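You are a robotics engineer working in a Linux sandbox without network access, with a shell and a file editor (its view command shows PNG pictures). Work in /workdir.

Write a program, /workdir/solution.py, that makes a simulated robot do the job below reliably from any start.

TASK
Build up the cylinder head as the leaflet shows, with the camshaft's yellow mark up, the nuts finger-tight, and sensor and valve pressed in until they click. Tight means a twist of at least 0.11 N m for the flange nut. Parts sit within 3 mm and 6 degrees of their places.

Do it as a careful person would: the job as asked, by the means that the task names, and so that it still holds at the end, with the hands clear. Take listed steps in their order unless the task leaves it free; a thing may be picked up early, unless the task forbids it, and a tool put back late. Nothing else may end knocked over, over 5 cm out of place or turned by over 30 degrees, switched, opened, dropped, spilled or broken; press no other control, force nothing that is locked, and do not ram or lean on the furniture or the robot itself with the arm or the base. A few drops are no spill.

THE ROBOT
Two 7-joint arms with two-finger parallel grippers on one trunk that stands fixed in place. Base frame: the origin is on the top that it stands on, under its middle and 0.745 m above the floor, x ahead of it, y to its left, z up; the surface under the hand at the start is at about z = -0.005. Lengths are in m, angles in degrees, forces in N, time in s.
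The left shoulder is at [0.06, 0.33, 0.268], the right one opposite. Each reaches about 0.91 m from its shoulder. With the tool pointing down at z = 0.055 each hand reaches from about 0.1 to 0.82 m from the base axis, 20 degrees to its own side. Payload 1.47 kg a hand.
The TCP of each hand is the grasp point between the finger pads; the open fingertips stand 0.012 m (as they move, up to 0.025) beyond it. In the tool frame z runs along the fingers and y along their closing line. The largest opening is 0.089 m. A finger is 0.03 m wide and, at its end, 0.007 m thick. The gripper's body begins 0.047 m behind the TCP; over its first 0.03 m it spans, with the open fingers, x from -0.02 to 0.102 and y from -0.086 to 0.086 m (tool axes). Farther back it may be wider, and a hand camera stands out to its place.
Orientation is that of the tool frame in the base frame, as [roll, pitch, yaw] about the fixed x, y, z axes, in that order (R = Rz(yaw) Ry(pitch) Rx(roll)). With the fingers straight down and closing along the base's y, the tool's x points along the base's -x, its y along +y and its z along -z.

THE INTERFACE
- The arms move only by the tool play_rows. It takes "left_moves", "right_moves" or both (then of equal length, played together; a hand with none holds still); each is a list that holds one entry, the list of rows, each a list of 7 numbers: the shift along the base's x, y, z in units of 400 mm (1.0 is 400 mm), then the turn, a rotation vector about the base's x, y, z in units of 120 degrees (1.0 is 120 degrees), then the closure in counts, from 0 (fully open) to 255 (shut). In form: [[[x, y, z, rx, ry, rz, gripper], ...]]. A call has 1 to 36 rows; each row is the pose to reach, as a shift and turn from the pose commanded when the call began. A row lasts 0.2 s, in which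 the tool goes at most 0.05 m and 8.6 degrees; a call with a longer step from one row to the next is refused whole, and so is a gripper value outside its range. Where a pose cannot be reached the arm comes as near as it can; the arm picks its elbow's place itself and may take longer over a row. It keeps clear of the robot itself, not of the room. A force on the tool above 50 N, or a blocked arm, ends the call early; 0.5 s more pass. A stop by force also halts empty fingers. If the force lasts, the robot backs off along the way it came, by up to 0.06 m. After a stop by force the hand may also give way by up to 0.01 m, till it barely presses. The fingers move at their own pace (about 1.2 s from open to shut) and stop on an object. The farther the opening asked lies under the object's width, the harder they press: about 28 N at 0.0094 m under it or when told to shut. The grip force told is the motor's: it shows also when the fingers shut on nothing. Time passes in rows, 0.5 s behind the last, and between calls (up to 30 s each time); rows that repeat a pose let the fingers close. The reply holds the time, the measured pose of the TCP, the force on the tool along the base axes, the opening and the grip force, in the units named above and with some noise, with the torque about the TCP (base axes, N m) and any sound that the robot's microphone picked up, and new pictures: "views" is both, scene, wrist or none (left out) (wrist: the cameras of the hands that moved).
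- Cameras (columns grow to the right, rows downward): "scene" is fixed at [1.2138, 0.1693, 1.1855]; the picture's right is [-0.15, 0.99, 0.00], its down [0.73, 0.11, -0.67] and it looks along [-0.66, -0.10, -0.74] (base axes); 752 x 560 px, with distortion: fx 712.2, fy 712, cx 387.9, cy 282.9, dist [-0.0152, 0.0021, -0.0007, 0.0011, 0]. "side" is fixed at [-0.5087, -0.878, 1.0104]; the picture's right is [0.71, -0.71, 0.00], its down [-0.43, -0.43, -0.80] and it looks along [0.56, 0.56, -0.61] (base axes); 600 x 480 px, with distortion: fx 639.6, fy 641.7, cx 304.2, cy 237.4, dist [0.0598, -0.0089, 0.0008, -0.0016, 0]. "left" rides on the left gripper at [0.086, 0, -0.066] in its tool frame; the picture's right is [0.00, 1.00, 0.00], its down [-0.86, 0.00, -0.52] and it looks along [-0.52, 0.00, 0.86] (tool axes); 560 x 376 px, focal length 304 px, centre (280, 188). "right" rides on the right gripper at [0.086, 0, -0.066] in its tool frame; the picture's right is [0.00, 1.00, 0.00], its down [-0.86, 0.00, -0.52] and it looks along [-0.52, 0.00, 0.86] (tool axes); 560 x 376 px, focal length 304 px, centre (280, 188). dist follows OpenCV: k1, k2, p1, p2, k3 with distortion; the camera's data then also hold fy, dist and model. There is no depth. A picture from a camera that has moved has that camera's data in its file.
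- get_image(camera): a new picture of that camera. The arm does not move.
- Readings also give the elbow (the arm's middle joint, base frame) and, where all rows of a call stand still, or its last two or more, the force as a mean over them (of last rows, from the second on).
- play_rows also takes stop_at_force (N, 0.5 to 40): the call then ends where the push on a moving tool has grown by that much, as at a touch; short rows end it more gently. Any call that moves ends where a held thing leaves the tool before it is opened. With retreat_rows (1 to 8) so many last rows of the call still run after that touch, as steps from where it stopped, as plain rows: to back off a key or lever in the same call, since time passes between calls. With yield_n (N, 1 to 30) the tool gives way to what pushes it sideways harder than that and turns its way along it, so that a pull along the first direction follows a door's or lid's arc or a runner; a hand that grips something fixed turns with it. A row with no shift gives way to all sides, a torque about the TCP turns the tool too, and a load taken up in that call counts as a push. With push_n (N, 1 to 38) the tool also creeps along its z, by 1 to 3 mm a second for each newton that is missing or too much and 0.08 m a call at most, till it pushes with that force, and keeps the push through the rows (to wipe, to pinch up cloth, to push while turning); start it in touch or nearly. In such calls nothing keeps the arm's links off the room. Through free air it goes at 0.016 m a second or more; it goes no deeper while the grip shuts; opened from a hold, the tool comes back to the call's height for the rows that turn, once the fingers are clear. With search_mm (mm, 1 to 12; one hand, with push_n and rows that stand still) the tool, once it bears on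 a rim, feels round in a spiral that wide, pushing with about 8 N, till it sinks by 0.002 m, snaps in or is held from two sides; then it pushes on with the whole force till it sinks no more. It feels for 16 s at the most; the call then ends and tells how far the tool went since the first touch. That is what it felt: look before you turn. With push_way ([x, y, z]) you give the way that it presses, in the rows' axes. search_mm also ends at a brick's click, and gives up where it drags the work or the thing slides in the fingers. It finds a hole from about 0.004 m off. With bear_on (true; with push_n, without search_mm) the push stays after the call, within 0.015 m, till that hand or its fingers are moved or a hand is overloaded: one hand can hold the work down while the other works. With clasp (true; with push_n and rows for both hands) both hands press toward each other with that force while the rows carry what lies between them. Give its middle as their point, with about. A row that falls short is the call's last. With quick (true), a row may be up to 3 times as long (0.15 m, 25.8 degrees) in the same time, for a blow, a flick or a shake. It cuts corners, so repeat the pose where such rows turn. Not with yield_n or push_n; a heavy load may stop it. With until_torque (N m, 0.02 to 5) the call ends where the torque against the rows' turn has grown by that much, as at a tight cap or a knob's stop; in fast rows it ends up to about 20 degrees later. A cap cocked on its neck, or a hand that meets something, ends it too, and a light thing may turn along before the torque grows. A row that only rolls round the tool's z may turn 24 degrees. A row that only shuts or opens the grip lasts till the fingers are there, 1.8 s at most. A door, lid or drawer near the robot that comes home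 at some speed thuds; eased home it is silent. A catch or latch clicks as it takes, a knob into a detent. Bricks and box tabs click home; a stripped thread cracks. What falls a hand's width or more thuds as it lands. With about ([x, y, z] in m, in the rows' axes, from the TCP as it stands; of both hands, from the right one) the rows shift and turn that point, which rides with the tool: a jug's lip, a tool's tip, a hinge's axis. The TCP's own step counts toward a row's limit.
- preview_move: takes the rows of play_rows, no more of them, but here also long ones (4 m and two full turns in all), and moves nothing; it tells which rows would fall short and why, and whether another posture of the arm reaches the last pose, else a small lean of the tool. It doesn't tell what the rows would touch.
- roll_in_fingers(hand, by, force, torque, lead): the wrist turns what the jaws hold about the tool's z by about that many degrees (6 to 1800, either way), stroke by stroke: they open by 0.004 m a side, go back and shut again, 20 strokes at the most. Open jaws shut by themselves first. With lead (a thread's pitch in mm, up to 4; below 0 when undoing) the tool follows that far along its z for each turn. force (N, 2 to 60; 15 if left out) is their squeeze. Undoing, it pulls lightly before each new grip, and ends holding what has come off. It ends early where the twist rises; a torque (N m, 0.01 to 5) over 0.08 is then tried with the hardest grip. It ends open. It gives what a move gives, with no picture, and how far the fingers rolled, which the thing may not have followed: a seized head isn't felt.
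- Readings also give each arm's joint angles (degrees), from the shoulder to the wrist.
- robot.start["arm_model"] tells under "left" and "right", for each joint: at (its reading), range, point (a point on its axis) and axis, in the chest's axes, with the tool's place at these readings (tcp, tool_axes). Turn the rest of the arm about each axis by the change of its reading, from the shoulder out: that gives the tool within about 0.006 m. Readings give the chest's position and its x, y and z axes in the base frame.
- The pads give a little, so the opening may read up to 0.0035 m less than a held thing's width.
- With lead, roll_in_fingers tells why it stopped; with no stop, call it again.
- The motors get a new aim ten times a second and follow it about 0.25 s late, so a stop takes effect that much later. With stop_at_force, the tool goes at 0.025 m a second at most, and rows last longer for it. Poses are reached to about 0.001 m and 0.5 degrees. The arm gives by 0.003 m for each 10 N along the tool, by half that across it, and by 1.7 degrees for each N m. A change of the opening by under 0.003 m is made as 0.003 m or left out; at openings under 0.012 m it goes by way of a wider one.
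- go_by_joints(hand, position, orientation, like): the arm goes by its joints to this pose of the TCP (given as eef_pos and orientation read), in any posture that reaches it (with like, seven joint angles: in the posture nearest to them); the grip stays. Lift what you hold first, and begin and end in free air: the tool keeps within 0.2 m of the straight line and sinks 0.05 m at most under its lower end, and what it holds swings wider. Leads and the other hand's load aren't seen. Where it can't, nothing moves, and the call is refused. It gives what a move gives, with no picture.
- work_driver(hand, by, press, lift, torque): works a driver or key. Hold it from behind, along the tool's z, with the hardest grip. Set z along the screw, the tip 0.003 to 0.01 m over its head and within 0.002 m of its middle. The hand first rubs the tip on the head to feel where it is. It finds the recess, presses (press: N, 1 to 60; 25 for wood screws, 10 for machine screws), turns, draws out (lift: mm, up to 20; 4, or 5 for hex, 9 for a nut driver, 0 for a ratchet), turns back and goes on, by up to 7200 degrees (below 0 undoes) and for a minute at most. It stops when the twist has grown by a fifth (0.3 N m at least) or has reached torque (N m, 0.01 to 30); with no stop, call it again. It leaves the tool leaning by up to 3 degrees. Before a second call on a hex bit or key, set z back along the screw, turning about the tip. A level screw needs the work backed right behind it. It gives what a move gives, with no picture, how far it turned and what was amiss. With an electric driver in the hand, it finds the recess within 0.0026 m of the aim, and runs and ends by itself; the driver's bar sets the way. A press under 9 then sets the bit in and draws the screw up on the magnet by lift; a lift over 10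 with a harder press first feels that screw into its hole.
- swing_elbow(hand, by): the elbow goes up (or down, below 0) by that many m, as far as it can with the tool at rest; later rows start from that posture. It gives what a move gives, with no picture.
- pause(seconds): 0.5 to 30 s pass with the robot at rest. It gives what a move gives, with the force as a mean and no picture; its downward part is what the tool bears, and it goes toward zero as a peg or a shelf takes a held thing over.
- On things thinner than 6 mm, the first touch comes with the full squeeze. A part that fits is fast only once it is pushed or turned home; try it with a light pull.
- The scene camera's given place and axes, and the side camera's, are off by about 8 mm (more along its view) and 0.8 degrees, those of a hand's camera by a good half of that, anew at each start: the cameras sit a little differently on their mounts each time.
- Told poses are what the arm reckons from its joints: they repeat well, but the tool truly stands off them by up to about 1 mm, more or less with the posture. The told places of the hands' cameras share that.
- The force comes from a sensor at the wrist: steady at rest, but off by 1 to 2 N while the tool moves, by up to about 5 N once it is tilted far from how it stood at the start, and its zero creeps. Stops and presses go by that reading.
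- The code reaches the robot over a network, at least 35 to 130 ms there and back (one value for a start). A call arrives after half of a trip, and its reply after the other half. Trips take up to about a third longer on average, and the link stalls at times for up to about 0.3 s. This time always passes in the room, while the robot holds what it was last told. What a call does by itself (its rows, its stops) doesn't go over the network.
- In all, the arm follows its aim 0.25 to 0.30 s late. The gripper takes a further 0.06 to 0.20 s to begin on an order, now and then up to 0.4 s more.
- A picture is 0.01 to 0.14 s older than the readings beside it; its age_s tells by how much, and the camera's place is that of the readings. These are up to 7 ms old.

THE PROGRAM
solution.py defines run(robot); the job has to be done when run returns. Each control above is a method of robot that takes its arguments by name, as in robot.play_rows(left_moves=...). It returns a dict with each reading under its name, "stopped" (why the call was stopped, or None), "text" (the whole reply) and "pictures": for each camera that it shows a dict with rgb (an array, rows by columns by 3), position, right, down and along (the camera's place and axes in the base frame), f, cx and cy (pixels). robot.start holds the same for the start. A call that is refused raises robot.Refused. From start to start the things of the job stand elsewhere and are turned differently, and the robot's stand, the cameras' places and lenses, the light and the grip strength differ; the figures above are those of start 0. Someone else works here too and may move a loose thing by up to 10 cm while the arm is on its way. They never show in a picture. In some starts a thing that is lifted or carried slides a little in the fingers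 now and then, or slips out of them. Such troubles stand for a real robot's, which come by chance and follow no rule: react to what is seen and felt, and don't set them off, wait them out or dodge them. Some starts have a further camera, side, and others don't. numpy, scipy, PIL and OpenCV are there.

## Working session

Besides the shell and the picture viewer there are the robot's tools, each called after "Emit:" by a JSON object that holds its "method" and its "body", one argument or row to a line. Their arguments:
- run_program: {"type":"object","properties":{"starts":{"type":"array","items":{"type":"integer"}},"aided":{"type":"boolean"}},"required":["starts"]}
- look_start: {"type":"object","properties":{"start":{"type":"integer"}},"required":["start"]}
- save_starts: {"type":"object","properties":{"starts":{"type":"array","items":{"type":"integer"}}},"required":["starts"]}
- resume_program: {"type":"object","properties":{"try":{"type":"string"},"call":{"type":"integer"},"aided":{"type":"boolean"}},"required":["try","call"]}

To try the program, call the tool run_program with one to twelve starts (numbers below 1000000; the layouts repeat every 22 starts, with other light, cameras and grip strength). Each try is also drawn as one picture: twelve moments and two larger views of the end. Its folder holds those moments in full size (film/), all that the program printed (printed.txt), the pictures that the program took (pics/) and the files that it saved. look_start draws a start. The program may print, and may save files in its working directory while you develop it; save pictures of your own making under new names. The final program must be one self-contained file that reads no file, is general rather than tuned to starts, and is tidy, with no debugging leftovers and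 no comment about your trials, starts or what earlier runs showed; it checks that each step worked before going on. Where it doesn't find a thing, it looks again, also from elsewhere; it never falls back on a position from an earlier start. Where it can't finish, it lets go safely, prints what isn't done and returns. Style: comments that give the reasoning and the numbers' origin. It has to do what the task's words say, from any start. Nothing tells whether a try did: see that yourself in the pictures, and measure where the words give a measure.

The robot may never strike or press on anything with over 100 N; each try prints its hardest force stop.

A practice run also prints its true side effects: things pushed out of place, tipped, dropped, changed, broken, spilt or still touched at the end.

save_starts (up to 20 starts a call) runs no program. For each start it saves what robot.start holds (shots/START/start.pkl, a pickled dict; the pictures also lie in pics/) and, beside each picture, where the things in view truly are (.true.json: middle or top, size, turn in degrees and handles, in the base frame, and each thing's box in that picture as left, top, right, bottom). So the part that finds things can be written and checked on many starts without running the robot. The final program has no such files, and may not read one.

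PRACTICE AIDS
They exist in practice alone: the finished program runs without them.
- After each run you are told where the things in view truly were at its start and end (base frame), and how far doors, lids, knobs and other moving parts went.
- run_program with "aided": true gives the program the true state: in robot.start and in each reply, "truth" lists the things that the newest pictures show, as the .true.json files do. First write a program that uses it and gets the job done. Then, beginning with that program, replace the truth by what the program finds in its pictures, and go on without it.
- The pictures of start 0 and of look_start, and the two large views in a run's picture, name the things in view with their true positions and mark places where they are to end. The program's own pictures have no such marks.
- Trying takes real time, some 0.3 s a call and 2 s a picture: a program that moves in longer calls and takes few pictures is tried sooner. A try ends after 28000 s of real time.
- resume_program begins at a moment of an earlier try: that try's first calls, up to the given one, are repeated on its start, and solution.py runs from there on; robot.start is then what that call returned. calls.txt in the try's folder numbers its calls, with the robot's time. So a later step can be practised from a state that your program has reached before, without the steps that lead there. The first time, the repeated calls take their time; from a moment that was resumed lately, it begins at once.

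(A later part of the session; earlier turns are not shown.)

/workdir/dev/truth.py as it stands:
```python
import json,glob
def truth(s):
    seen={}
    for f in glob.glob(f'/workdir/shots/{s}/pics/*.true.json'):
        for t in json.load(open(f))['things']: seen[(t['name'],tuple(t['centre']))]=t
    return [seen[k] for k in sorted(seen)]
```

```bash
cd /workdir; cat src/10_basics.py src/20_shapes.py src/25_hand.py
```

```text
"""Builds up the cylinder head in the leaflet's order.

The hand cameras survey the bench and are calibrated on the head's bolt holes. Each part is then
looked at from close by, gripped in a way that is clear of everything around it, and fitted by
feel. A part that cannot be gripped as its place needs is first put down on a free spot.

Poses are 4 x 4 matrices in the base frame. Lengths are in m, those of shapes in mm.
"""
import itertools

import cv2
import numpy as np
from scipy import ndimage
from scipy.optimize import least_squares
from scipy.sparse.csgraph import dijkstra
from scipy.spatial.transform import Rotation as Rot

MM = 0.001
X, Y, UP = np.eye(3)
inverse = np.linalg.inv


class Failed(Exception):
    """An attempt did not work; the hand is free again, and another may be made."""


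# ---------------------------------------------------------------------------- geometry

def length(v):
    return np.linalg.norm(v, axis=-1)


def unit(v):
    return v / np.maximum(length(v), 1e-12)[..., None]


def dot(a, b):
    return (a * b).sum(-1)


def apply(R, v):
    return (R @ np.asarray(v)[..., None])[..., 0]


def turn(axis, angle):
    """Rotation matrices about unit axes by angles in radians; both may be stacks."""
    vectors = np.asarray(axis) * np.asarray(angle)[..., None]
    return Rot.from_rotvec(vectors.reshape(-1, 3)).as_matrix().reshape(vectors.shape + (3,))


def angle_about(axis, a, b):
    """The turn about the axis, in radians, that takes direction a nearest to direction b."""
    return np.arctan2(dot(axis, np.cross(a, b)), dot(a, b) - dot(axis, a) * dot(axis, b))


def pose(p=(0, 0, 0), R=np.eye(3)):
    T = np.eye(4)
    T[:3, :3], T[:3, 3] = R, p
    return T


def spin(axis, degrees):
    return pose(R=turn(axis, np.radians(degrees)))


def placed(T, points):
    return np.asarray(points) @ T[:3, :3].T + T[:3, 3]


def nudged(T, twist):
    """The pose shifted by twist[:3] and turned about its own origin by twist[3:]."""
    return pose(T[:3, 3] + twist[:3], Rot.from_rotvec(twist[3:]).as_matrix() @ T[:3, :3])


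def degrees_apart(A, B):
    cosine = ((A[:3, :3] * B[:3, :3]).sum() - 1) / 2
    return np.degrees(np.arccos(np.clip(cosine, -1, 1)))


def pointing_down(yaw, tilt=0, roll=0):
    """A tool that points down, with its camera toward yaw; a positive tilt raises the camera."""
    return spin(UP, yaw) @ spin(X, 180 + roll) @ spin(Y, tilt)


def heading(v):
    return np.degrees(np.arctan2(v[1], v[0]))


class Grid:
    """Square cells over the bench; rows run along x, columns along y."""

    def __init__(self, low=(-0.12, -0.80), high=(0.88, 0.80), cell=0.002):
        self.low, self.cell = np.array(low), cell
        self.shape = tuple(np.round((high - self.low) / cell).astype(int))

    def index(self, points):
        cells = np.rint((points[..., :2] - self.low) / self.cell).astype(int)
        return tuple(np.clip(cells[..., k], 0, self.shape[k] - 1) for k in (0, 1))

    def point(self, row, column):
        return self.low + self.cell * np.stack([row, column], -1)

    def cover(self, clouds):
        """The cells under the convex hulls of some clouds of points."""
        return hull_mask(self.shape, [((c[:, :2] - self.low) / self.cell)[:, ::-1] for c in clouds])


def hull_mask(shape, clouds):
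    mask = np.zeros(shape, np.uint8)
    for cloud in clouds:
        corners = np.rint(np.clip(cloud, -4000, 4000) * 8).astype(np.int32)
        cv2.fillConvexPoly(mask, cv2.convexHull(corners), 1, shift=3)
    return mask > 0


def grown(mask, cells):
    disc = cv2.getStructuringElement(cv2.MORPH_ELLIPSE, (2 * cells + 1,) * 2)
    return cv2.dilate(mask.astype(np.uint8), disc) > 0


# ---------------------------------------------------------------------------- shapes
# All sizes are in mm and were measured on the things themselves, with the hand cameras.

def ring(radius, x=0, y=0, corners=24):
    angles = np.arange(corners) * 2 * np.pi / corners
    return np.c_[x + radius * np.cos(angles), y + radius * np.sin(angles)]


def box(half_x, half_y, x=0, y=0):
    return np.array([[1, -1], [1, 1], [-1, 1], [-1, -1]]) * [half_x, half_y] + [x, y]


def wrapped(*outlines):
    return cv2.convexHull(np.concatenate(outlines).astype(np.float32))[:, 0].astype(float)


def level(outline, z):
    return np.c_[outline, np.full(len(outline), z)]


class Shape:
    """Convex prisms (outline, bottom, top) along z, and closed lines that show on their faces."""

    def __init__(self, prisms, marks=()):
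        self.prisms = [(outline * MM, low * MM, high * MM) for outline, low, high in prisms]
        rims = [level(outline, z) for outline, *ends in self.prisms for z in ends]
        self.lines = rims + [mark * MM for mark in marks]
        self.clouds = [np.r_[a, b] for a, b in zip(rims[::2], rims[1::2])]
        self.corners = np.concatenate(rims)
        self.faces = []
        for outline, low, high in self.prisms:
            normals = unit(np.cross(level(np.roll(outline, -1, 0) - outline, 0), UP))
            self.faces.append((np.r_[normals, [UP, -UP]],
                               np.r_[dot(normals[:, :2], outline), high, -low]))

    def edges(self, eye):
        """Starts and ends of all edges and contours as seen from a point in the shape's frame."""
        starts, ends = list(self.lines), [np.roll(line, -1, 0) for line in self.lines]
        for (outline, low, high), (normals, offsets) in zip(self.prisms, self.faces):
            facing = (normals @ eye > offsets)[:-2]
            sharp = dot(normals[:-2], np.roll(normals[:-2], 1, 0)) < 0.8
            upright = outline[sharp | (facing != np.roll(facing, 1))]
            starts.append(level(upright, low))
            ends.append(level(upright, high))
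        return np.concatenate(starts), np.concatenate(ends)

    def hides(self, points, eye):
        """Which lines of sight pass through the shape, deeper than a skin of 0.15 mm."""
        hidden = np.zeros(len(points), bool)
        for normals, offsets in self.faces:
            rate = (eye - points) @ normals.T + 1e-12
            crossing = (offsets - 0.15 * MM - points @ normals.T) / rate
            enters = np.where(rate < 0, crossing, 0).max(1, initial=0)
            hidden |= enters < np.where(rate > 0, crossing, 1).min(1, initial=1)
        return hidden


class Thing:
    """A shape at a pose."""

    def __init__(self, shape, T):
        self.shape, self.T = shape, T

    @property
    def at(self):
        return self.T[:3, 3]

    def clouds(self):
        return [placed(self.T, cloud) for cloud in self.shape.clouds]

    def hides(self, points, eye):
        back = inverse(self.T)
        return self.shape.hides(placed(back, points), placed(back, eye))


# The head's frame: origin in the middle of its deck, x away from the robot, y along the camshaft.
DECK = 98.5
BOLT_HOLES = np.array([(x, y, 0) for x in (-42, 42) for y in (-145, -45, 45, 145)])
INLET_BORES, EXHAUST_BORES = (101, 65, -65, -101), (137, 30, -30, -137)
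BEARINGS = (0, 167, -167)
STUDS = [(x, y) for y in BEARINGS for x in (-24, 24)]
SENSOR_BOSS, VALVE_BOSS = (-44, -83), (-44, 83)
HEAD_BULK = [(box(67, 184), -DECK, 0)] + [(box(33, 9, 0, y), 0, 42) for y in BEARINGS]
HEAD = Shape(
    HEAD_BULK + [(ring(3.9, x, y, 12), 42, 78) for x, y in STUDS]
    + [(ring(18, 0, y), 0, 14) for y in INLET_BORES]
    + [(ring(16.2, 0, y), 0, 14) for y in EXHAUST_BORES]
    + [(ring(13.5, *SENSOR_BOSS), 0, 18), (ring(10.5, *VALVE_BOSS), 0, 18)],
    [level(ring(radius, x, y), 0) for x, y, _ in BOLT_HOLES for radius in (5.2, 10)])

# The robot's feet: each arm's plate, flange and column, and the camera post's base and bracket.
STAND = Thing(Shape([(outline + (60, y), -8, top) for y in (330, -330)
                     for outline, top in ((box(87, 80), -2), (ring(63), 12), (ring(46), 240))]
                    + [(ring(55), -10, 60), (box(90, 27, -15), 60, 105)]), pose())


class Kind(Shape):
    """A kind of part. Its frame has z up, as it is fitted, and the origin on its axis.

    rests: the ways it can lie on the bench, each a turn about x and the origin's height.
    """

    def __init__(self, name, prisms, marks=(), rests=(), brass=False, play=10):
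        super().__init__(prisms, marks)
        self.name, self.brass, self.play = name, brass, play
        self.rests = [pose(height * MM * UP) @ spin(X, angle) for angle, height in rests]


def tappet(name, radius):
    """A bucket, open below."""
    return Kind(name, [(ring(radius), -13, 13)], [level(ring(radius - 2), -13)],
                [(0, 13), (180, 13), (90, radius)])


def cap_arch(y):
    angles = np.linspace(0, np.pi, 13)
    return np.c_[12 * np.cos(angles), np.full(13, y), 12 * np.sin(angles) - 13]


def lobe(z, phase):
    nose = 12 * np.cos(np.radians(phase)), 12 * np.sin(np.radians(phase))
    return wrapped(ring(15), ring(8, *nose)), z - 5.5, z + 5.5


INLET, EXHAUST = tappet('inlet tappet', 15), tappet('exhaust tappet', 13)
CAP = Kind('bearing cap', [(wrapped(ring(9, -24), ring(9, 24)), -13, 13)],
           [level(ring(4.6, x), z) for x in (-24, 24) for z in (-13, 13)]
           + [cap_arch(-9), cap_arch(9)], [(0, 13), (180, 13), (90, 9)])
NUT = Kind('flange nut', [(ring(8.5), -6, -4), (ring(7.5, corners=6), -4, 6)],
           [level(ring(4.2), z) for z in (-6, 6)], [(0, 6), (180, 6), (101, 7.5)], True, 30)
SENSOR = Kind('sensor', [(ring(8.2), -34.7, -17.3), (ring(13.5), -17.3, 17.3),
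                         (ring(7.7), 17.3, 30)], rests=[(90, 13.5)], brass=True)
VALVE = Kind('valve', [(ring(5.9), -29, -11.1), (ring(10.7), -11.1, 11.1),
                       (ring(7.6), 11.1, 23.6)], rests=[(90, 10.7)])
# The camshaft's z runs from the middle journal to the sprocket, and its y toward the yellow mark.
LOBES = {-137: 0, -101: 0, -65: 0, -30: 0, 30: 0, 65: 0, 101: 0, 137: 0}
CAMSHAFT = Kind('camshaft', [(ring(10), -182, 195), (ring(25.5), 195, 201),
                             (ring(14), 154, 156), (ring(14), 178, 180)]
                + [(ring(11), z - 10, z + 10) for z in BEARINGS]
                + [lobe(z, phase) for z, phase in LOBES.items()])


FULL_GAP = 0.0887
CAMERA_AT = np.array([0.086, 0, -0.066])


def fingertip(gap):
    """How far the fingertips stand beyond the TCP: each finger swings on a 55 mm link."""
    return np.sqrt(0.055**2 - (gap / 2 - 0.009)**2) - 0.030


def jaws(gap):
    """Both fingers with their linkage, in the tool's frame."""
    inner, tip = gap / 2 / MM, fingertip(gap) / MM
    # Half the width, then from and to beyond the pad's face, then from and to behind the tip.
    blocks = ((15.5, 0, 7, 0, 9), (15.5, 0, 13, 9, 39), (10, 2, 22, 39, 50), (10, 0, 33, 50, 66),
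              (8, 0, 41, 66, 76), (8, 0, 46, 76, 100))
    return Shape([(box(half, (far - near) / 2, 0, side * (inner + (far + near) / 2)),
                   tip - back, tip - front)
                  for half, near, far, front, back in blocks for side in (1, -1)])
```

```bash
cd /workdir; cat src/30_vision.py src/35_fit.py
```

```text
# ---------------------------------------------------------------------------- pictures

class Camera:
    """What is learnt about a hand's camera: its error on the mount, and how it renders colours."""

    def __init__(self):
        self.mount = np.zeros(6)
        self.grey = np.zeros(3)
        self.bench = np.zeros(3)


class View:
    """A picture as three log channels: brightness, green against red, and red against blue."""

    def __init__(self, picture, camera, tool, gap):
        self.camera = camera
        axes = np.array([picture[k] for k in ('right', 'down', 'along')]).T
        self.told = pose(picture['position'], Rot.from_matrix(axes).as_matrix())
        self.lens = np.array([[picture['f'], 0, picture['cx']], [0, picture['f'], picture['cy']], UP])
        # The 10 grey levels keep the grain of dark pixels from swamping their colour.
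        red, green, blue = cv2.split(np.log(picture['rgb'].astype(np.float32) + 10))
        self.colour = cv2.merge([(red + green + blue) / 3, green - red, red - blue])
        self.size = np.array(red.shape[::-1])
        self.fingers = grown(self.outline([Thing(jaws(gap), tool)]), 5)

    @property
    def T(self):
        return self.told @ nudged(np.eye(4), self.camera.mount)

    @property
    def eye(self):
        return self.T[:3, 3]

    def project(self, points):
        seen = placed(inverse(self.T), points) @ self.lens.T
        return seen[..., :2] / np.maximum(seen[..., 2:], 1e-3)

    def outline(self, things):
        clouds = [self.project(cloud) for thing in things for cloud in thing.clouds()]
        return hull_mask(self.size[::-1], clouds)

    def sees(self, points, things=()):
        pixels = self.project(points)
        column, row = np.clip(np.rint(pixels), 0, self.size - 1).astype(int).T
        seen = ((pixels > 3) & (pixels < self.size - 4)).all(1) & ~self.fingers[row, column]
        for thing in things:
            seen[seen] = ~thing.hides(points[seen], self.eye)
        return seen

    def sample(self, pixels):
        return cv2.remap(self.colour, pixels.astype(np.float32), None, cv2.INTER_LINEAR,
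                         borderMode=cv2.BORDER_REPLICATE)

    def flatten(self, image, grid, z):
        """The image as it would lie on the level plane at height z."""
        plane = np.c_[grid.cell * Y, grid.cell * X, [*grid.low, z] - self.eye]
        return cv2.warpPerspective(image, self.lens @ self.T[:3, :3].T @ plane, grid.shape[::-1],
                                   flags=cv2.INTER_LINEAR | cv2.WARP_INVERSE_MAP)

    def shadow(self, things, grid, z):
        """The cells of the level plane at height z that lie behind the things."""
        eye, cast = self.eye, []
        for cloud in (cloud for thing in things for cloud in thing.clouds()):
            if cloud[:, 2].max() > z:
                drop = eye[2] - np.clip(cloud[:, 2:], z, eye[2] - 0.01)
                cast.append(eye + (cloud - eye) * (eye[2] - z) / drop)
        return grid.cover(cast)


def find_head(views):
    """The head's pose to a few mm: a light deck with a row of dark bores, between its bolt holes."""
    grid, z = Grid(cell=0.003), (DECK - 5) * MM
    total, count = np.zeros(grid.shape, np.float32), np.full(grid.shape, 1e-3, np.float32)
    for view in views:
        usable = (~view.fingers).astype(np.float32)
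        light = view.colour[..., 0] - np.median(view.colour[..., 0])
        total += view.flatten(light * usable, grid, z)
        count += view.flatten(usable, grid, z)
    patch = Grid((-0.06, -0.165), (0.06, 0.165), grid.cell)
    dark = Shape([(ring(13, 0, y), 0, 0) for y in INLET_BORES + EXHAUST_BORES]
                 + [(ring(6, x, y), 0, 0) for x, y in [*BOLT_HOLES[:, :2], SENSOR_BOSS, VALVE_BOSS]])
    matches = []
    for yaw in range(-30, 31):
        pattern = np.float32(~patch.cover(Thing(dark, spin(UP, yaw)).clouds()))
        score = cv2.matchTemplate(total / count, cv2.blur(pattern, (3, 3)), cv2.TM_CCOEFF)
        corner = grid.point(*np.unravel_index(score.argmax(), score.shape))
        matches.append((score.max(), yaw, *(corner - patch.low)))
    _, yaw, x, y = max(matches)
    return Thing(HEAD, pose((x, y, z)) @ spin(UP, yaw))


def bolt_hole(view, expected, reach):
    """The pixel at the middle of a dark bolt hole within reach of a point, or None."""
    half = 0.008 + reach
    grid = Grid(expected[:2] - half, expected[:2] + half, 0.0004)
    radius = np.hypot(*np.mgrid[-20:21, -20:21]) * grid.cell
    pattern = np.clip((radius - 0.005) / 0.001, -1, 1).astype(np.float32)
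    flat = view.flatten(view.colour, grid, expected[2])[..., 0]
    score = cv2.matchTemplate(np.exp(flat), pattern, cv2.TM_CCOEFF_NORMED,
                              mask=np.float32(radius < 0.008))
    score = np.nan_to_num(score, posinf=0, neginf=0)
    i, j = np.unravel_index(score.argmax(), score.shape)
    if not 0.8 < score[i, j] < 1 or min(i, j) == 0 or max(i, j) == len(score) - 1:
        return None
    between = [(a - c) / (2 * (a - 2 * b + c))
               for a, b, c in (score[i - 1:i + 2, j], score[i, j - 1:j + 2])]
    return view.project([*grid.point(i + 20 + between[0], j + 20 + between[1]), expected[2]])


def bolt_holes(view, head, reach, others=()):
    """The bolt holes that a picture shows: their places on the head, and their pixels."""
    holes = BOLT_HOLES * MM
    holes = holes[view.sees(placed(head.T, holes), [head, STAND, *others])]
    found = [(hole, bolt_hole(view, placed(head.T, hole), reach)) for hole in holes]
    found = [(hole, pixel) for hole, pixel in found if pixel is not None]
    return [np.array([pair[k] for pair in found]).reshape(-1, 3 - k) for k in (0, 1)]


def calibrate(views, head, reaches):
    """Fits the head's pose and the cameras' mounts to the bolt holes; returns the misses in px."""
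    cameras = list(dict.fromkeys(view.camera for view in views))
    for reach in reaches:
        start = head.T
        seen = [(view, *bolt_holes(view, head, reach)) for view in views]
        seen = [entry for entry in seen if len(entry[1])]

        def misses(x):
            head.T = nudged(start, [*x[:3], 0, 0, x[3]])
            for camera, mount in zip(cameras, x[4:].reshape(-1, 6)):
                camera.mount = mount
            # Mounts are off by about 4 mm and 0.5 degrees; that much counts as 0.2 px.
            prior = x[4:].reshape(-1, 6) * np.repeat([50, 22], 3)
            return np.concatenate([(view.project(placed(head.T, holes)) - pixels).ravel()
                                   for view, holes, pixels in seen] + [prior.ravel()])

        guess = np.concatenate([np.zeros(4)] + [camera.mount for camera in cameras])
        left = misses(least_squares(misses, guess, loss='soft_l1', f_scale=0.5, x_scale=MM).x)
    return length(left[:-6 * len(cameras)].reshape(-1, 2))


class EdgeScan:
    """A thing's edges as one picture should show them, and the edges that it does show nearby."""

    STEP = 0.5

    def __init__(self, thing, view, twists, others):
        edges = thing.shape.edges(placed(inverse(thing.T), view.eye))
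        start, end = (placed(thing.T, points) for points in edges)
        span = view.project(end) - view.project(start)
        pieces = np.clip(np.ceil(length(span) / 4), 1, 80).astype(int)
        edge = np.repeat(np.arange(len(span)), pieces)
        share = np.concatenate([(np.arange(n) + 0.5) / n for n in pieces])
        points = start[edge] + share[:, None] * (end - start)[edge]
        seen = view.sees(points, [thing, *others])
        points, edge = points[seen], edge[seen]
        self.weight = (length(span) / pieces)[edge]
        if len(points):
            pixels, along = view.project(points), unit(span[edge])
            across = along[:, ::-1] * [1, -1]
            self.rates = np.array([
                dot(view.project(points + t[:3] + np.cross(t[3:], points - thing.at)) - pixels, across)
                for t in twists])
            self.half = int(min(1.2 * length(self.rates.T).max() + 4, 60) / self.STEP)
            self.peaks = self.scan(view, pixels, along, across)

    def scan(self, view, pixels, along, across):
        """Edge strength, 0 to 1, across each sample; zero except where the change is steepest."""
        offsets = self.STEP * np.arange(-self.half, self.half + 1)
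        lines = pixels[:, None] + offsets[:, None] * across[:, None]
        # Shadows change brightness but not colour, so colour counts for more.
        before, on, after = (view.sample(lines + side * along[:, None]) * np.float32([1, 2, 1])
                             for side in (-1.2, 0, 1.2))
        slope = length(ndimage.gaussian_filter1d(before + on + after, 1.6, 1, 1)) / 3 / self.STEP
        askew = length(ndimage.gaussian_filter1d(after - before, 1.6, 1)) / 2.4
        strength = np.maximum(slope**2 - 2 * askew**2, 0)
        return (slope == ndimage.maximum_filter1d(slope, 3, 1)) * strength / (strength + 0.04**2)

    def blur(self, pixels):
        reach = int(3 * pixels / self.STEP)
        falloff = -0.5 * (np.arange(-reach, reach + 1) * self.STEP / pixels)**2
        self.ridges = np.exp(ndimage.grey_dilation(np.log(self.peaks + 1e-4), structure=falloff[None]))

    def matched(self, amounts):
        """The length of edge, in px, that is borne out after so much of each twist."""
        place = np.clip(amounts @ self.rates / self.STEP + self.half, 0, 2 * self.half - 0.01)
        low, rows = place.astype(int), np.arange(len(self.weight))
        below, above = self.ridges[rows, low], self.ridges[rows, low + 1]
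        return (below + (above - below) * (place - low)) @ self.weight


def freedom(shift=0.0, rise=0.0, turns=()):
    """Twists for a fit: a level shift, a change of height, and turns as (axis, degrees)."""
    twists = [np.r_[size * way, 0, 0, 0] for size, way in ((shift, X), (shift, Y), (rise, UP)) if size]
    return np.array(twists + [np.r_[0, 0, 0, np.radians(size) * axis] for axis, size in turns])


def fit(thing, views, twists, others=()):
    """Moves a thing, within the twists, onto its edges in the pictures.

    Returns the share of its visible edges that the pictures bear out, and their length in px.
    """
    random = np.random.default_rng(0)
    for scale, sharpness, tries in ((1, 1.6, 400), (0.4, 1.0, 150), (0.15, 0.7, 50)):
        scans = [EdgeScan(thing, view, twists * scale, others) for view in views]
        scans = [scan for scan in scans if len(scan.weight)]
        if not scans:
            return 0, 0
        for scan in scans:
            scan.blur(sharpness)
        best = np.zeros(len(twists))
        for spread, count in ((1, tries), (0.4, 50), (0.2, 40), (0.08, 30)):
            amounts = np.r_[[best], best + random.uniform(-spread, spread, (count, len(twists)))]
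            matched = sum(scan.matched(amounts) for scan in scans)
            best = amounts[matched.argmax()]
        thing.T = nudged(thing.T, best @ twists * scale)
    visible = sum(scan.weight.sum() for scan in scans)
    return matched.max() / visible, visible
```

```bash
cd /workdir; cat src/40_find.py src/45_parts.py; cat dev/lib.py dev/t4.py dev/t7.py
```

```text
# ---------------------------------------------------------------------------- reading the bench

def learn_colours(views, head):
    """Notes how each camera renders the bare bench and the colourless metal of the deck."""
    deck = placed(head.T, np.mgrid[-0.056:0.06:0.028, -0.15:0.151:0.01, 0:1].reshape(3, -1).T)
    bench = np.mgrid[0.14:0.6:0.02, -0.4:0.5:0.02, 0:1].reshape(3, -1).T
    for camera in {view.camera for view in views}:
        grey, green = (np.concatenate([
            view.sample(view.project(points)[None])[0][view.sees(points, [head, STAND])]
            for view in views if view.camera is camera]) for points in (deck, bench))
        # The brighter half of the deck may be burnt out to white.
        camera.grey = np.median(grey[grey[:, 0] <= np.median(grey[:, 0])], 0)
        camera.bench = np.median(green, 0)


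def tints(colour):
    """From colours in which the bench is (0, 1, .) and grey (., 0, 0): how much each looks like
    bench, and how much like brass or wood, from 0 to 1.

    Both benches, green and blue, have more green than red. So have shiny sides that mirror
    them; only top faces can be relied on to stand out.
    """
    light, green, red = np.moveaxis(colour, -1, 0)
    warm = np.clip((red - 0.2) / 0.2, 0, 1) * (green < 1)
    bench = np.clip((green - 0.35) / 0.3, 0, 1) * np.clip((0.7 - light) / 0.2, 0, 1)
    return bench * (1 - warm), warm


def balanced(view):
    grey, bench = view.camera.grey, view.camera.bench
    colour = (view.colour - np.float32(grey)) / np.float32([1, bench[1] - grey[1], 1])
    green = abs(colour[..., 1] - 1) < 0.3
    colour[..., 0] -= np.median(colour[green, 0]) if green.mean() > 0.05 else bench[0] - grey[0]
    return colour


def see_through(view, fixtures):
    """The pixels that show open bench or a fixture, and so empty space in front of it."""
    colour = cv2.GaussianBlur(balanced(view), (0, 0), 1.0)
    bench, warm = tints(colour)
    # A green carton or a mirroring side is told from the bench by the sharp edge around it.
    slope = sum(cv2.Sobel(colour[..., :2], -1, *way)**2 for way in ((1, 0), (0, 1))) / 64
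    smooth = (bench > 0.5) & (slope @ np.float32([1, 0.16]) < 0.04**2) & (colour[..., 1] < 1.9)
    _, labels = cv2.connectedComponents(np.uint8(smooth), connectivity=4)
    area = np.bincount(labels.ravel())
    wide = (area > 1500) & (np.bincount(labels.ravel(), colour[..., 1].ravel()) < 1.5 * area)
    clear = (wide[labels] & smooth) | (view.outline(fixtures) & (warm < 0.5))
    # Specks of dirt and the seams along the fixtures are closed up.
    return ~grown(~grown(clear, 3), 3) & ~view.fingers


def carve(views, grid, head, table):
    """The height of whatever stands on the bench, or may stand where no picture shows."""
    fixtures = [Thing(Shape(HEAD_BULK), head.T), STAND]
    through = [np.uint8(see_through(view, fixtures)) * 255 for view in views]
    heights, rising = np.full(grid.shape, table, np.float32), np.zeros(grid.shape, bool)
    for z in table + np.r_[0.006:0.06:0.006, 0.06:0.305:0.012]:
        solid = np.ones(grid.shape, bool)
        for view, clear in zip(views, through):
            if view.eye[2] > z + 0.02:
                solid &= (view.flatten(clear, grid, z) < 200) | view.shadow(fixtures, grid, z)
        # Up to 45 mm a top face may stand on sides that look like bench; higher up nothing floats.
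        rising = solid & (grown(rising, 1) | (z < table + 0.045))
        heights[rising] = z + 0.004
    return heights


class Mosaic:
    """The pictures merged on a level plane: what lies at that height comes out sharp."""

    def __init__(self, views, grid, z, fixtures):
        self.grid = grid
        total = np.zeros(grid.shape + (4,), np.float32)
        x, y = (np.float32(low + grid.cell * np.arange(n)) for low, n in zip(grid.low, grid.shape))
        for view in views:
            flat = view.flatten(np.dstack([balanced(view), np.float32(~view.fingers)]), grid, z)
            # Views from straight above count most: they show the least of the things' sides.
            aside = (x[:, None] - float(view.eye[0]))**2 + (y - float(view.eye[1]))**2
            weight = flat[..., 3] * cv2.blur(flat[..., 3], (15, 15))**6 / (0.02 + aside)**2
            flat[..., 3] = 1
            total += flat * (weight * ~view.shadow(fixtures, grid, z))[..., None]
        self.colour = total[..., :3] / np.maximum(total[..., 3:], 1e-3)
        bench, self.warm = tints(self.colour)
        self.solid = (1 - bench) * (total[..., 3] > 1)
        self.edges = edge_field(self.colour * np.float32([1, 0.5, 1]), 0.08)

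    def matches(self, thing, brass):
        """For each cell, how well the thing's outline would match with its origin there."""
        reach = self.grid.cell * np.ceil(length(thing.shape.corners).max() / self.grid.cell + 3)
        fine = Grid([-reach - self.grid.cell / 3] * 2, [reach + self.grid.cell * 2 / 3] * 2,
                    self.grid.cell / 3)
        inside = cv2.resize(np.float32(fine.cover(thing.clouds())), None, fx=1 / 3, fy=1 / 3,
                            interpolation=cv2.INTER_AREA)
        outline = edge_field(inside[..., None], 0.5)
        edges = sum(cv2.filter2D(a, -1, b) for a, b in zip(self.edges, outline))
        filled = cv2.filter2D(self.solid * (0.5 + 0.5 * self.warm if brass else 1 - self.warm),
                              -1, inside / inside.sum())
        return edges / np.hypot(*outline).sum() * filled


def edge_field(image, soft):
    """Edge directions as doubled angles, so that it is the same which side is the darker."""
    dx, dy = (cv2.Sobel(image, -1, *way).reshape(image.shape) / 8 for way in ((0, 1), (1, 0)))
    power = dot(dx, dx) + dot(dy, dy) + soft**2
    return (dot(dx, dx) - dot(dy, dy)) / power, 2 * dot(dx, dy) / power


def best_views(thing, views, fixtures, count):
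    """The views that show most of a thing, from nearest by."""
    points = np.array([cloud.mean(0) for cloud in thing.clouds()])
    points = np.r_[points, placed(thing.T, thing.shape.corners[::11])]
    worth = [view.sees(points, fixtures).mean()**2 / length(view.eye - thing.at) for view in views]
    return [views[k] for k in np.argsort(worth)[::-1][:count] if worth[k] > 0]


def peaks(score, least, count):
    rows, columns = np.nonzero((score == ndimage.maximum_filter(score, 9)) & (score > least))
    return sorted(zip(rows, columns), key=lambda cell: -score[cell])[:count]


def find_parts(views, grid, floor, fixtures):
    """The small parts that lie on a level surface, the surest first."""
    mosaics = {z: Mosaic(views, grid, floor + z, fixtures) for z in (0.011, 0.026)}
    guesses = []
    for kind in (INLET, EXHAUST, CAP, NUT, SENSOR, VALVE):
        for rest in kind.rests:
            on_end = abs(rest[2, 2]) > 0.9
            mosaic = mosaics[0.026 if on_end and kind is not NUT else 0.011]
            yaws = [0] if on_end and kind is not CAP else range(0, 180 if on_end else 360, 15)
            scores = np.array([mosaic.matches(Thing(kind, spin(UP, yaw) @ rest), kind.brass)
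                               for yaw in yaws])
            top = scores.max(0)
            for cell, flip in itertools.product(peaks(top, 0.15, 14), [0] if on_end else [0, 180]):
                yaw = yaws[scores[:, cell[0], cell[1]].argmax()] + flip
                part = Thing(kind, pose([*grid.point(*cell), floor]) @ spin(UP, yaw) @ rest)
                seen_in = best_views(part, views, fixtures, 3)
                share, visible = fit(part, seen_in, freedom(0.004, 0, [(UP, kind.play)]), fixtures)
                scale = sum(1 / length(view.eye - part.at) for view in seen_in) or 1
                part.info = (share, top[cell], visible / scale)
                guesses.append(((share - 0.3) * np.sqrt(visible / scale) * top[cell], part))
    found = []
    for evidence, part in sorted(guesses, key=lambda guess: -guess[0]):
        part.evidence = evidence
        cells = grid.cover(part.clouds())
        if evidence > 0 and not any((cells & taken).sum() > 0.2 * min(cells.sum(), taken.sum())
                                    for _, taken in found):
            found.append((part, cells))
    return [part for part, _ in found], guesses


import glob,json,pickle,sys,time
for _f in sorted(glob.glob('/workdir/src/[0-9]*.py')): exec(compile(open(_f).read(),_f,'exec'))
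sys.path.insert(0,'/workdir/dev')
from truth import truth
np.set_printoptions(precision=4,suppress=True,linewidth=170)
cv2.setNumThreads(1)
def load_view(f,cams):
    c=json.load(open(f[:-4]+'.json')); c['rgb']=cv2.imread(f)[:,:,::-1]; h=c['hand']
    T=pose(c[h+'_pos'],Rot.from_euler('xyz',c[h+'_ori'],degrees=True).as_matrix())
    v=View(c,cams[h],T,c[h+'_gap']); v.rgb=c['rgb']; v.name=f; v.hand=h; v.tool=T; return v
def load_survey(s,cams=None):
    cams=cams or {h:Camera() for h in('left','right')}
    return [load_view(f,cams) for f in sorted(glob.glob(f'/workdir/survey/{s}/v*.png'))],cams
def table_z(s): return np.mean([t['centre'][2]-.013 for t in truth(s) if 'tappet' in t['name']])
def draw(view,things,others=(),scale=3,crop=None,colour=(0,0,255)):
    im=cv2.resize(view.rgb[:,:,::-1],None,fx=scale,fy=scale,interpolation=cv2.INTER_CUBIC)
    for t in things:
        a,b=t.shape.edges(placed(inverse(t.T),view.eye)); a,b=placed(t.T,a),placed(t.T,b)
        n=np.maximum(1,(length(view.project(a)-view.project(b))*scale/5).clip(0,300)).astype(int)
        P=np.concatenate([np.linspace(x,y,k,endpoint=False) for x,y,k in zip(a,b,n)])
        for u in view.project(P[view.sees(P,[t,*others])]): 
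            x,y=np.rint((u+.5)*scale-.5).astype(int); im[y,x]=colour
    if crop:
        u=np.rint(view.project(things[0].at)*scale).astype(int); c=crop*scale
        im=cv2.getRectSubPix(im,(2*c,2*c),(float(u[0]),float(u[1])))
    return im
def sheet(ims,cols,out='v/m.png'):
    h=max(i.shape[0] for i in ims);w=max(i.shape[1] for i in ims); M=np.zeros((-(-len(ims)//cols)*h,cols*w,3),np.uint8)
    for k,i in enumerate(ims): M[k//cols*h:k//cols*h+i.shape[0],k%cols*w:k%cols*w+i.shape[1]]=i if i.ndim==3 else i[...,None]
    cv2.imwrite('/workdir/'+out,M)
exec(open('dev/lib.py').read())
CAL=pickle.load(open('dev/cal.pkl','rb'))
def setup(s):
    V,cams=load_survey(s); head=Thing(HEAD,CAL[s][0])
    for h in cams: cams[h].mount=CAL[s][1][h]
    learn_colours(V,head); return V,head,head.at[2]-DECK*MM
if __name__=='__main__':
  ims=[]
  for s in map(int,sys.argv[1:]):
    V,head,tz=setup(s); t=time.time(); g=Grid()
    H=carve(V,Grid(cell=.004),head,tz); t1=time.time()
    M=[cv2.merge([*classify(v),np.float32(~v.fingers)]) for v in V]
    so,wa=layer(V,M,g,tz+.026,[head,STAND]); so2,wa2=layer(V,M,g,tz+.011,[head,STAND]); print(t1-t,time.time()-t1)
    f=lambda a:cv2.resize(a[::-1,::-1],(640,400),interpolation=cv2.INTER_AREA)
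    ims+=[f(cv2.applyColorMap(np.uint8(np.sqrt(np.clip((H-tz)/.31,0,1))*255),cv2.COLORMAP_TURBO)),f(np.uint8(cv2.merge([so*(1-wa),so,so])*255)),f(np.uint8(cv2.merge([so2*(1-wa2),so2,so2])*255))]
  sheet(ims,3)
__name__='x'
exec(open('dev/t4.py').read())
for s in map(int,sys.argv[1:]):
    V,head,tz=setup(s); t=time.time(); g=Grid((-.06,-.66),(.72,.72))
    P,G=find_parts(V,g,tz,[head,STAND]); print('start',s,time.time()-t,len(G))
    T=[t for t in truth(s) if t['name']!='camshaft']
    for p in P[:27]:
        t=min(T,key=lambda t:length(p.at-t['centre'])); d=length(p.at-t['centre'])
        alt=[(e,q) for e,q in G if q is not p and length(q.at-p.at)<.012]; e,q=max(alt,key=lambda a:a[0]) if alt else (0,p)
        print(f'{p.shape.name:15s}{p.T[2,2]:5.1f}',p.at.round(3),np.round(p.info,2),round(p.evidence,2),'|',q.shape.name[:7],round(q.T[2,2]),round(e,2),'|',(t['name'],round(d*1000,1)) if d<.015 else '')
```

```bash
cd /workdir; cat dev/base.py dev/kin.py dev/body.py; cat dev/truth.py; cat dev/last.sh dev/pr.sh; ls runs
```

```text
import numpy as np, cv2, json, pickle
from scipy.spatial.transform import Rotation as Rot
np.set_printoptions(precision=4,suppress=True,linewidth=150)
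CAM_AT=np.array([0.086,0,-0.066]); CAM_AX=np.array([[0,1,0],[-0.8557,0,-0.5175],[-0.5175,0,0.8557]]).T
def Rz(a): return Rot.from_euler('z',a,degrees=True).as_matrix()
def Ry(a): return Rot.from_euler('y',a,degrees=True).as_matrix()
def Rx(a): return Rot.from_euler('x',a,degrees=True).as_matrix()
DOWN=np.diag([-1.,1,-1])
BASE={'left':np.array([.06,.33]),'right':np.array([.06,-.33])}
def tool(psi=0,tilt=0,roll=0): return Rz(psi)@Ry(tilt)@Rx(roll)@DOWN
def az(h,p):
    d=np.array(p[:2])-BASE[h]; return np.degrees(np.arctan2(d[1],d[0]))
def split(R):
    z=R[:,2]; ax=np.cross([0,0,-1],z); n=np.linalg.norm(ax)
    sw=ax/max(n,1e-9)*np.arctan2(n,-z[2])
    T=Rot.from_rotvec(-sw).as_matrix()@R@DOWN
    return sw,np.degrees(np.arctan2(T[1,0],T[0,0]))
def counts(gap): return float(np.clip(255*(1-gap/0.0887),0,255))
class Bot:
    def __init__(s,robot):
        s.r=robot; s.last=robot.start; s.g={h:0 if robot.start[h+'_finger_gap']>0.08 else (255 if robot.start[h+'_grip_force']>5 else counts(robot.start[h+'_finger_gap'])) for h in ('left','right')}; s.n=0
        s.cmd={h:s.pose(h) for h in ('left','right')}; s.log=[]
    def pose(s,h):
        return np.array(s.last[h+'_eef_pos']),Rot.from_euler('xyz',s.last[h+'_orientation'],degrees=True).as_matrix()
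    def j7(s,h): return s.last[h+'_joint angles'][6]
    def path(s,h,p,R,step,ang):
        p0,R0=s.cmd[h]; sw0,y0=split(R0); sw1,y1=split(R)
        sg=1 if h=='left' else -1
        dy=(y1-y0+180)%360-180
        daz=(az(h,p)-az(h,p0)+180)%360-180
        j=s.j7(h)+sg*(dy-daz)
        if abs(dy)>3 or abs(daz)>20:
            if j>185: dy-=sg*360
            if j<-185: dy+=sg*360
        tot=np.hypot(dy,np.degrees(np.linalg.norm(sw1-sw0)))
        n=int(max(1,np.ceil(np.linalg.norm(p-p0)/step),np.ceil(tot/ang)))
        return [(p0+(p-p0)*t,Rot.from_rotvec(sw0+(sw1-sw0)*t).as_matrix()@Rz(y0+dy*t)@DOWN) for t in np.arange(1,n+1)/n]
    def play(s,h,poses,g=None,**kw):
        g=s.g[h] if g is None else g
        while poses:
            p0,R0=s.cmd[h]; rows=[]
            for p,R in poses[:36]:
                rv=Rot.from_matrix(R@R0.T).as_rotvec(degrees=True)
                rows.append([float(x) for x in [*((p-p0)/.4),*(rv/120),g]])
                if np.linalg.norm(rv)>110: break
            s.last=s.r.play_rows(**{h+'_moves':[rows]},**kw); s.g[h]=g
            s.cmd[h]=poses[len(rows)-1]; poses=poses[len(rows):]
            if s.last['stopped'] or 'push_n' in kw or 'yield_n' in kw:
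                if s.last['stopped']: print('stopped',s.last['stopped'])
                s.cmd[h]=s.pose(h); break
        return s.last
    def move(s,h,p=None,R=None,g=None,step=0.04,ang=7,hold=0,**kw):
        p=s.cmd[h][0] if p is None else np.array(p,float); R=s.cmd[h][1] if R is None else R
        ps=s.path(h,p,R,step,ang); ps+=ps[-1:]*hold
        s.play(h,ps,g,**kw)
        e=np.linalg.norm(s.pose(h)[0]-p); ea=Rot.from_matrix(s.pose(h)[1]@R.T).magnitude()*57.3
        if (e>0.003 or ea>2) and not set(kw)-{'views'}:
            print('off',h,np.round(p,3),round(e,4),round(ea,1),s.extra()); s.cmd[h]=s.pose(h)
        return s.last
    def by(s,h,d,**kw): return s.move(h,s.cmd[h][0]+d,**kw)
    def extra(s):
        return [l for l in s.last['text'].split('\n') if not l.startswith(('left_','right_','chest','time'))]
    def show(s,h,tag=''):
        L=s.last; print(tag,'t',L['time'],L[h+'_eef_pos'],L[h+'_orientation'],'F',L[h+'_ft_force'],'T',L[h+'_torque'],'gap',L[h+'_finger_gap'],'gf',L[h+'_grip_force'],'J',L[h+'_joint angles'],[e for e in s.extra() if 'joints allow' not in e])
    def snap(s,h,name):
        s.img=s.r.get_image(camera=h); return s.keep(h,name,s.img)
    def keep(s,h,name,rep=None):
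        c=(rep or s.last)['pictures'][h]
        cv2.imwrite(name+'.png',c['rgb'][:,:,::-1])
        d={k:(np.asarray(v).tolist() if k!='model' else v) for k,v in c.items() if k!='rgb'}
        d['hand']=h
        for a in ('left','right'):
            d[a+'_pos']=s.last[a+'_eef_pos']; d[a+'_ori']=s.last[a+'_orientation']; d[a+'_gap']=s.last[a+'_finger_gap'];d[a+'_J']=s.last[a+'_joint angles']
        json.dump(d,open(name+'.json','w')); return c
    def look(s,h,target,dist,R,name=None):
        along=R@CAM_AX[:,2]
        p=np.array(target)-along*dist-R@CAM_AT
        s.move(h,p,R,hold=2,views='wrist')
        s.n+=1
        return s.keep(h,name or f'k{s.n:03d}_{h}')
HC=np.array([0.3081,-0.0041,0.0935]); HY=-2.605; TZ=-0.005
def H(q): return Rz(HY)@np.array(q,float)+HC
def tip(gap): return float(np.interp(gap,[0,.016,.03,.047,.068,.0887],[.0243,.0252,.0245,.0232,.019,.012]))
def carry(b,h,p,R,z=0.23,**kw):
    p0=b.cmd[h][0]
    b.move(h,[p0[0],p0[1],max(z,p0[2])])
    b.move(h,[p[0],p[1],z],R)
    b.move(h,p,**kw)
def turn(axis, angle):
    """Rotation matrices about unit axes by angles in radians; both may be stacks."""
    return Rot.from_rotvec(np.asarray(axis) * np.asarray(angle)[..., None]).as_matrix()


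def unit(v):
    return v / np.maximum(np.linalg.norm(v, axis=-1, keepdims=True), 1e-12)


def dot(a, b):
    return (a * b).sum(-1)


def apply(R, v):
    return (R @ np.asarray(v)[..., None])[..., 0]


def angle_about(axis, a, b):
    """The turn about the axis that takes direction a nearest to direction b."""
    return np.arctan2(dot(axis, np.cross(a, b)), dot(a, b) - dot(axis, a) * dot(axis, b))


class Arm:
    def __init__(self, start, hand):
        model = start['arm_model'][hand]
        chest, origin = np.array(start['chest axes']).T, np.array(start['chest position'])
        self.range = np.array(model['range'])
        self.axis = unit(np.array(model['axis']) @ chest.T)
        self.point = np.array(model['point']) @ chest.T + origin
        self.tcp = chest @ model['tcp'] + origin
        self.axes = Rot.from_matrix(chest @ np.array(model['tool_axes']).T).as_matrix()
        links = self.links(-np.array(model['at']))
        self.axis = np.array([R @ a for (R, t), a in zip(links, self.axis)])
        self.point = np.array([R @ p + t for (R, t), p in zip(links, self.point)])
        self.tcp, self.axes = links[6][0] @ self.tcp + links[6][1], links[6][0] @ self.axes

    def links(self, q):
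        """Each link's motion (R, t) away from the zero posture; q in degrees, one set or many."""
        q = np.radians(q)
        R, t, out = np.eye(3), np.zeros(3), []
        for k in range(7):
            step = turn(self.axis[k], q[..., k])
            R, t = R @ step, t + apply(R, self.point[k] - step @ self.point[k])
            out.append((R, t))
        return out

    def pose(self, q):
        R, t = self.links(q)[6]
        return R @ self.tcp + t, R @ self.axes

    def joints(self, q):
        return np.stack([R @ p + t for (R, t), p in zip(self.links(q), self.point)], -2)

    def postures(self, p, R):
        a, S, E, W = self.axis, self.point[1], self.point[3], self.point[5]
        q7 = np.radians(np.arange(-168, 169, 3.0))
        R6 = R @ self.axes.T @ turn(a[6], -q7)
        reach = p + R @ self.axes.T @ (self.point[6] - self.tcp) + R6 @ (W - self.point[6]) - S
        upper, fore = np.linalg.norm(S - E), np.linalg.norm(W - E)
        bend = (upper**2 + fore**2 - dot(reach, reach)) / (2 * upper * fore)
        q4 = angle_about(a[3], W - E, S - E) - np.arccos(np.clip(bend, -1, 1))
        q4 = (q4 + np.pi / 2) % (2 * np.pi) - np.pi / 2
        R4 = turn(a[3], q4)
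        u0, u = unit(E - S + R4 @ (W - E)), unit(reach)
        normal = unit(np.cross(u0, u))
        swing = turn(normal, angle_about(normal, u0, u))
        a5, a6 = apply(swing, R4 @ a[4]), R6 @ a[5]
        fixed = dot(u, a5) * dot(u, a6)
        c, s = dot(a5, a6) - fixed, dot(np.cross(u, a5), a6)
        cosine = -fixed / np.maximum(np.hypot(c, s), 1e-9)
        found = []
        for branch in (1, -1):
            R3 = turn(u, np.arctan2(s, c) + branch * np.arccos(np.clip(cosine, -1, 1))) @ swing
            wrist = np.swapaxes(R3 @ R4, 1, 2) @ R6
            q5 = angle_about(a[4], a[5], wrist @ a[5])
            q6 = -angle_about(a[5], a[4], a[4] @ wrist)
            for side in (1, -1):
                a2 = side * unit(np.cross(a[0], R3 @ a[2]))
                q1 = angle_about(a[0], a[1], a2)
                q2 = angle_about(a2, a[2], R3 @ a[2])
                q3 = -angle_about(a[2], a[1], apply(np.swapaxes(R3, 1, 2), a2))
                found.append(np.degrees(np.c_[q1, q2, q3, q4, q5, q6, q7])[(abs(bend) < 1) & (abs(cosine) < 1)])
        q = np.concatenate(found)
        return q[((q > self.range[:, 0] + 3) & (q < self.range[:, 1] - 3)).all(1)]
ARM={}
def go(b,h,p,R,quiet=True):
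    if h not in ARM: ARM[h]=Arm(b.r.start if 'arm_model' in b.r.start else pickle.load(open('/workdir/shots/0/start.pkl','rb')),h)
    q=ARM[h].postures(np.array(p,float),R)
    cost=0.5*abs(q[:,0])+abs(q[:,2])+0.3*abs(q[:,4])+3*np.maximum(0,20-abs(q[:,5]))+3*np.maximum(0,q[:,3]-165)+3*np.maximum(0,abs(q[:,6])-150)
    like=q[cost.argmin()]; t=b.last['time']; q0=b.last[h+'_joint angles']
    b.last=b.r.go_by_joints(hand=h,position=[float(x) for x in p],orientation=[float(x) for x in Rot.from_matrix(R).as_euler('xyz',degrees=True)],like=[float(x) for x in like])
    b.cmd[h]=(np.array(p,float),R)
    print('go',h,np.round(p,3),'dt',round(b.last['time']-t,1),'dq',np.abs(like-q0).max().round(),'like',like.round(),'got',b.last[h+'_joint angles'],'err',((b.pose(h)[0]-p)*1000).round(1),[e for e in b.extra() if 'joints allow' not in e])
def carry(b,h,p,R,z=0.25,**kw):
    p0=b.cmd[h][0]
    if p0[2]<z-0.001: b.move(h,[p0[0],p0[1],z])
    go(b,h,[p[0],p[1],z],R)
    b.move(h,p,**kw)
def turn(axis, angle):
    """Rotation matrices about unit axes by angles in radians; both may be stacks."""
    return Rot.from_rotvec(np.asarray(axis) * np.asarray(angle)[..., None]).as_matrix()


def unit(v):
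    return v / np.maximum(np.linalg.norm(v, axis=-1, keepdims=True), 1e-12)


def dot(a, b):
    return (a * b).sum(-1)


def apply(R, v):
    return (R @ np.asarray(v)[..., None])[..., 0]


def angle_about(axis, a, b):
    """The turn about the axis that takes direction a nearest to direction b."""
    return np.arctan2(dot(axis, np.cross(a, b)), dot(a, b) - dot(axis, a) * dot(axis, b))


class Arm:
    def __init__(self, start, hand):
        model = start['arm_model'][hand]
        chest, origin = np.array(start['chest axes']).T, np.array(start['chest position'])
        self.range = np.array(model['range'])
        self.axis = unit(np.array(model['axis']) @ chest.T)
        self.point = np.array(model['point']) @ chest.T + origin
        self.tcp = chest @ model['tcp'] + origin
        self.axes = Rot.from_matrix(chest @ np.array(model['tool_axes']).T).as_matrix()
        links = self.links(-np.array(model['at']))
        self.axis = np.array([R @ a for (R, t), a in zip(links, self.axis)])
        self.point = np.array([R @ p + t for (R, t), p in zip(links, self.point)])
        self.tcp, self.axes = links[6][0] @ self.tcp + links[6][1], links[6][0] @ self.axes

    def links(self, q):
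        """Each link's motion (R, t) away from the zero posture; q in degrees, one set or many."""
        q = np.radians(q)
        R, t, out = np.eye(3), np.zeros(3), []
        for k in range(7):
            step = turn(self.axis[k], q[..., k])
            R, t = R @ step, t + apply(R, self.point[k] - step @ self.point[k])
            out.append((R, t))
        return out

    def pose(self, q):
        R, t = self.links(q)[6]
        return R @ self.tcp + t, R @ self.axes

    def joints(self, q):
        return np.stack([R @ p + t for (R, t), p in zip(self.links(q), self.point)], -2)

    def postures(self, p, R):
        a, S, E, W = self.axis, self.point[1], self.point[3], self.point[5]
        q7 = np.radians(np.arange(-168, 169, 3.0))
        R6 = R @ self.axes.T @ turn(a[6], -q7)
        reach = p + R @ self.axes.T @ (self.point[6] - self.tcp) + R6 @ (W - self.point[6]) - S
        upper, fore = np.linalg.norm(S - E), np.linalg.norm(W - E)
        bend = (upper**2 + fore**2 - dot(reach, reach)) / (2 * upper * fore)
        q4 = angle_about(a[3], W - E, S - E) - np.arccos(np.clip(bend, -1, 1))
        q4 = (q4 + np.pi / 2) % (2 * np.pi) - np.pi / 2
        R4 = turn(a[3], q4)
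        u0, u = unit(E - S + R4 @ (W - E)), unit(reach)
        normal = unit(np.cross(u0, u))
        swing = turn(normal, angle_about(normal, u0, u))
        a5, a6 = apply(swing, R4 @ a[4]), R6 @ a[5]
        fixed = dot(u, a5) * dot(u, a6)
        c, s = dot(a5, a6) - fixed, dot(np.cross(u, a5), a6)
        cosine = -fixed / np.maximum(np.hypot(c, s), 1e-9)
        found = []
        for branch in (1, -1):
            R3 = turn(u, np.arctan2(s, c) + branch * np.arccos(np.clip(cosine, -1, 1))) @ swing
            wrist = np.swapaxes(R3 @ R4, 1, 2) @ R6
            q5 = angle_about(a[4], a[5], wrist @ a[5])
            q6 = -angle_about(a[5], a[4], a[4] @ wrist)
            for side in (1, -1):
                a2 = side * unit(np.cross(a[0], R3 @ a[2]))
                q1 = angle_about(a[0], a[1], a2)
                q2 = angle_about(a2, a[2], R3 @ a[2])
                q3 = -angle_about(a[2], a[1], apply(np.swapaxes(R3, 1, 2), a2))
                found.append(np.degrees(np.c_[q1, q2, q3, q4, q5, q6, q7])[(abs(bend) < 1) & (abs(cosine) < 1)])
        q = np.concatenate(found)
        return q[((q > self.range[:, 0] + 3) & (q < self.range[:, 1] - 3)).all(1)]
exec(open('/workdir/dev/base.py').read())
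# link index, from, to (mm, zero posture, relative to the shoulder), radius
LINKS=[(0,(0,0,0),(0,20,0),50),
 (1,(0,68,0),(0,68,90),46),(1,(0,68,90),(0,0,150),42),(2,(0,0,150),(0,0,230),45),(2,(0,0,230),(52,0,293),45),
 (3,(52,-65,293),(-10,-65,345),44),(3,(-10,-65,345),(-25,0,410),40),(4,(-25,0,410),(-25,0,490),42),(4,(-25,0,490),(-25,-60,560),26),(4,(-25,-60,560),(-25,-55,636),32),
 (5,(-25,-20,636),(-101,0,636),42),(5,(-101,0,636),(-101,0,720),42)]
FIX=[((-15,0,100),(-15,0,900),18),((0,0,0),(0,0,40),55),((30,0,85),(-70,0,85),30),((60,330,0),(60,330,268),46),((60,-330,0),(60,-330,268),46)]
def spheres(arm,q,LINKS=LINKS):
    L=arm.links(q); out=[];rr=[]
    for k,a,b,r in LINKS:
        P=np.linspace(a,b,4)/1000*[1,-np.sign(arm.point[1][1]),1]+arm.point[1]
        R,t=L[k]; out.append(P@np.swapaxes(R,-1,-2)+t[...,None,:]); rr+=[r/1000]*4
    return np.concatenate(out,-2),np.array(rr)
if __name__=='__main__':
    import sys; sys.path.insert(0,'dev'); from geo import *
    ims=[]
    for s,cam in ((16,'scene'),(17,'scene'),(0,'side'),(3,'scene'),(3,'side'),(0,'scene')):
        st=pickle.load(open(f'shots/{s}/start.pkl','rb')); c=st['pictures'][cam]; im=c['rgb'][:,:,::-1].copy()
        for h in ('left','right',None):
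            if h: P,r=spheres(Arm(st,h),np.array(st[h+'_joint angles']))
            else: P=np.concatenate([np.linspace(a,b,6) for a,b,r in FIX])/1000; r=np.repeat([f[2] for f in FIX],6)/1000
            uv=proj(c,P); z=(P-c['position'])@np.array(c['along'])
            for k,(u,rr) in enumerate(zip(uv,r*c['f']/z)): cv2.circle(im,tuple(map(int,u)),int(abs(rr)),[(0,0,255),(255,0,0),(0,200,0)][LINKS[k//4][0]%3] if h else (0,255,255),1)
        ims.append(cv2.resize(im,(640,480)))
    cv2.imwrite('v/m.png',np.vstack([np.hstack(ims[:3]),np.hstack(ims[3:])]))
import json,glob
def truth(s):
    seen={}
    for f in glob.glob(f'/workdir/shots/{s}/pics/*.true.json'):
        for t in json.load(open(f))['things']: seen[(t['name'],tuple(t['centre']))]=t
    return [seen[k] for k in sorted(seen)]
R=$(ls -d /workdir/runs/* | sort | tail -1); echo $R
R=$(ls -d /workdir/runs/* | sort | tail -1); echo $R
grep -v '^stopped stopped' $R/printed.txt | sed -e 's/J \[[^]]*\]//' -e 's/; the commanded pose[^"]*//g' -e 's/stopped in row//g' -e 's/ hand): the force on the tool changed by as much as was asked/ TOUCH/' | cut -c1-${1:-330}
003_start0
005_start0
006_start0
007_start0
008_start0
009_start0
010_start0
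011_start0
012_start0
013_start0
014_start0
015_start0
016_start0
017_start0
018_start0
019_start0
019_start1
019_start10
019_start2
019_start3
019_start4
019_start5
019_start6
019_start7
019_start8
019_start9
020_start11
020_start12
020_start13
020_start14
020_start15
020_start16
020_start17
020_start18
020_start19
020_start20
020_start21
021_start3
022_start3
022_start4
022_start5
```

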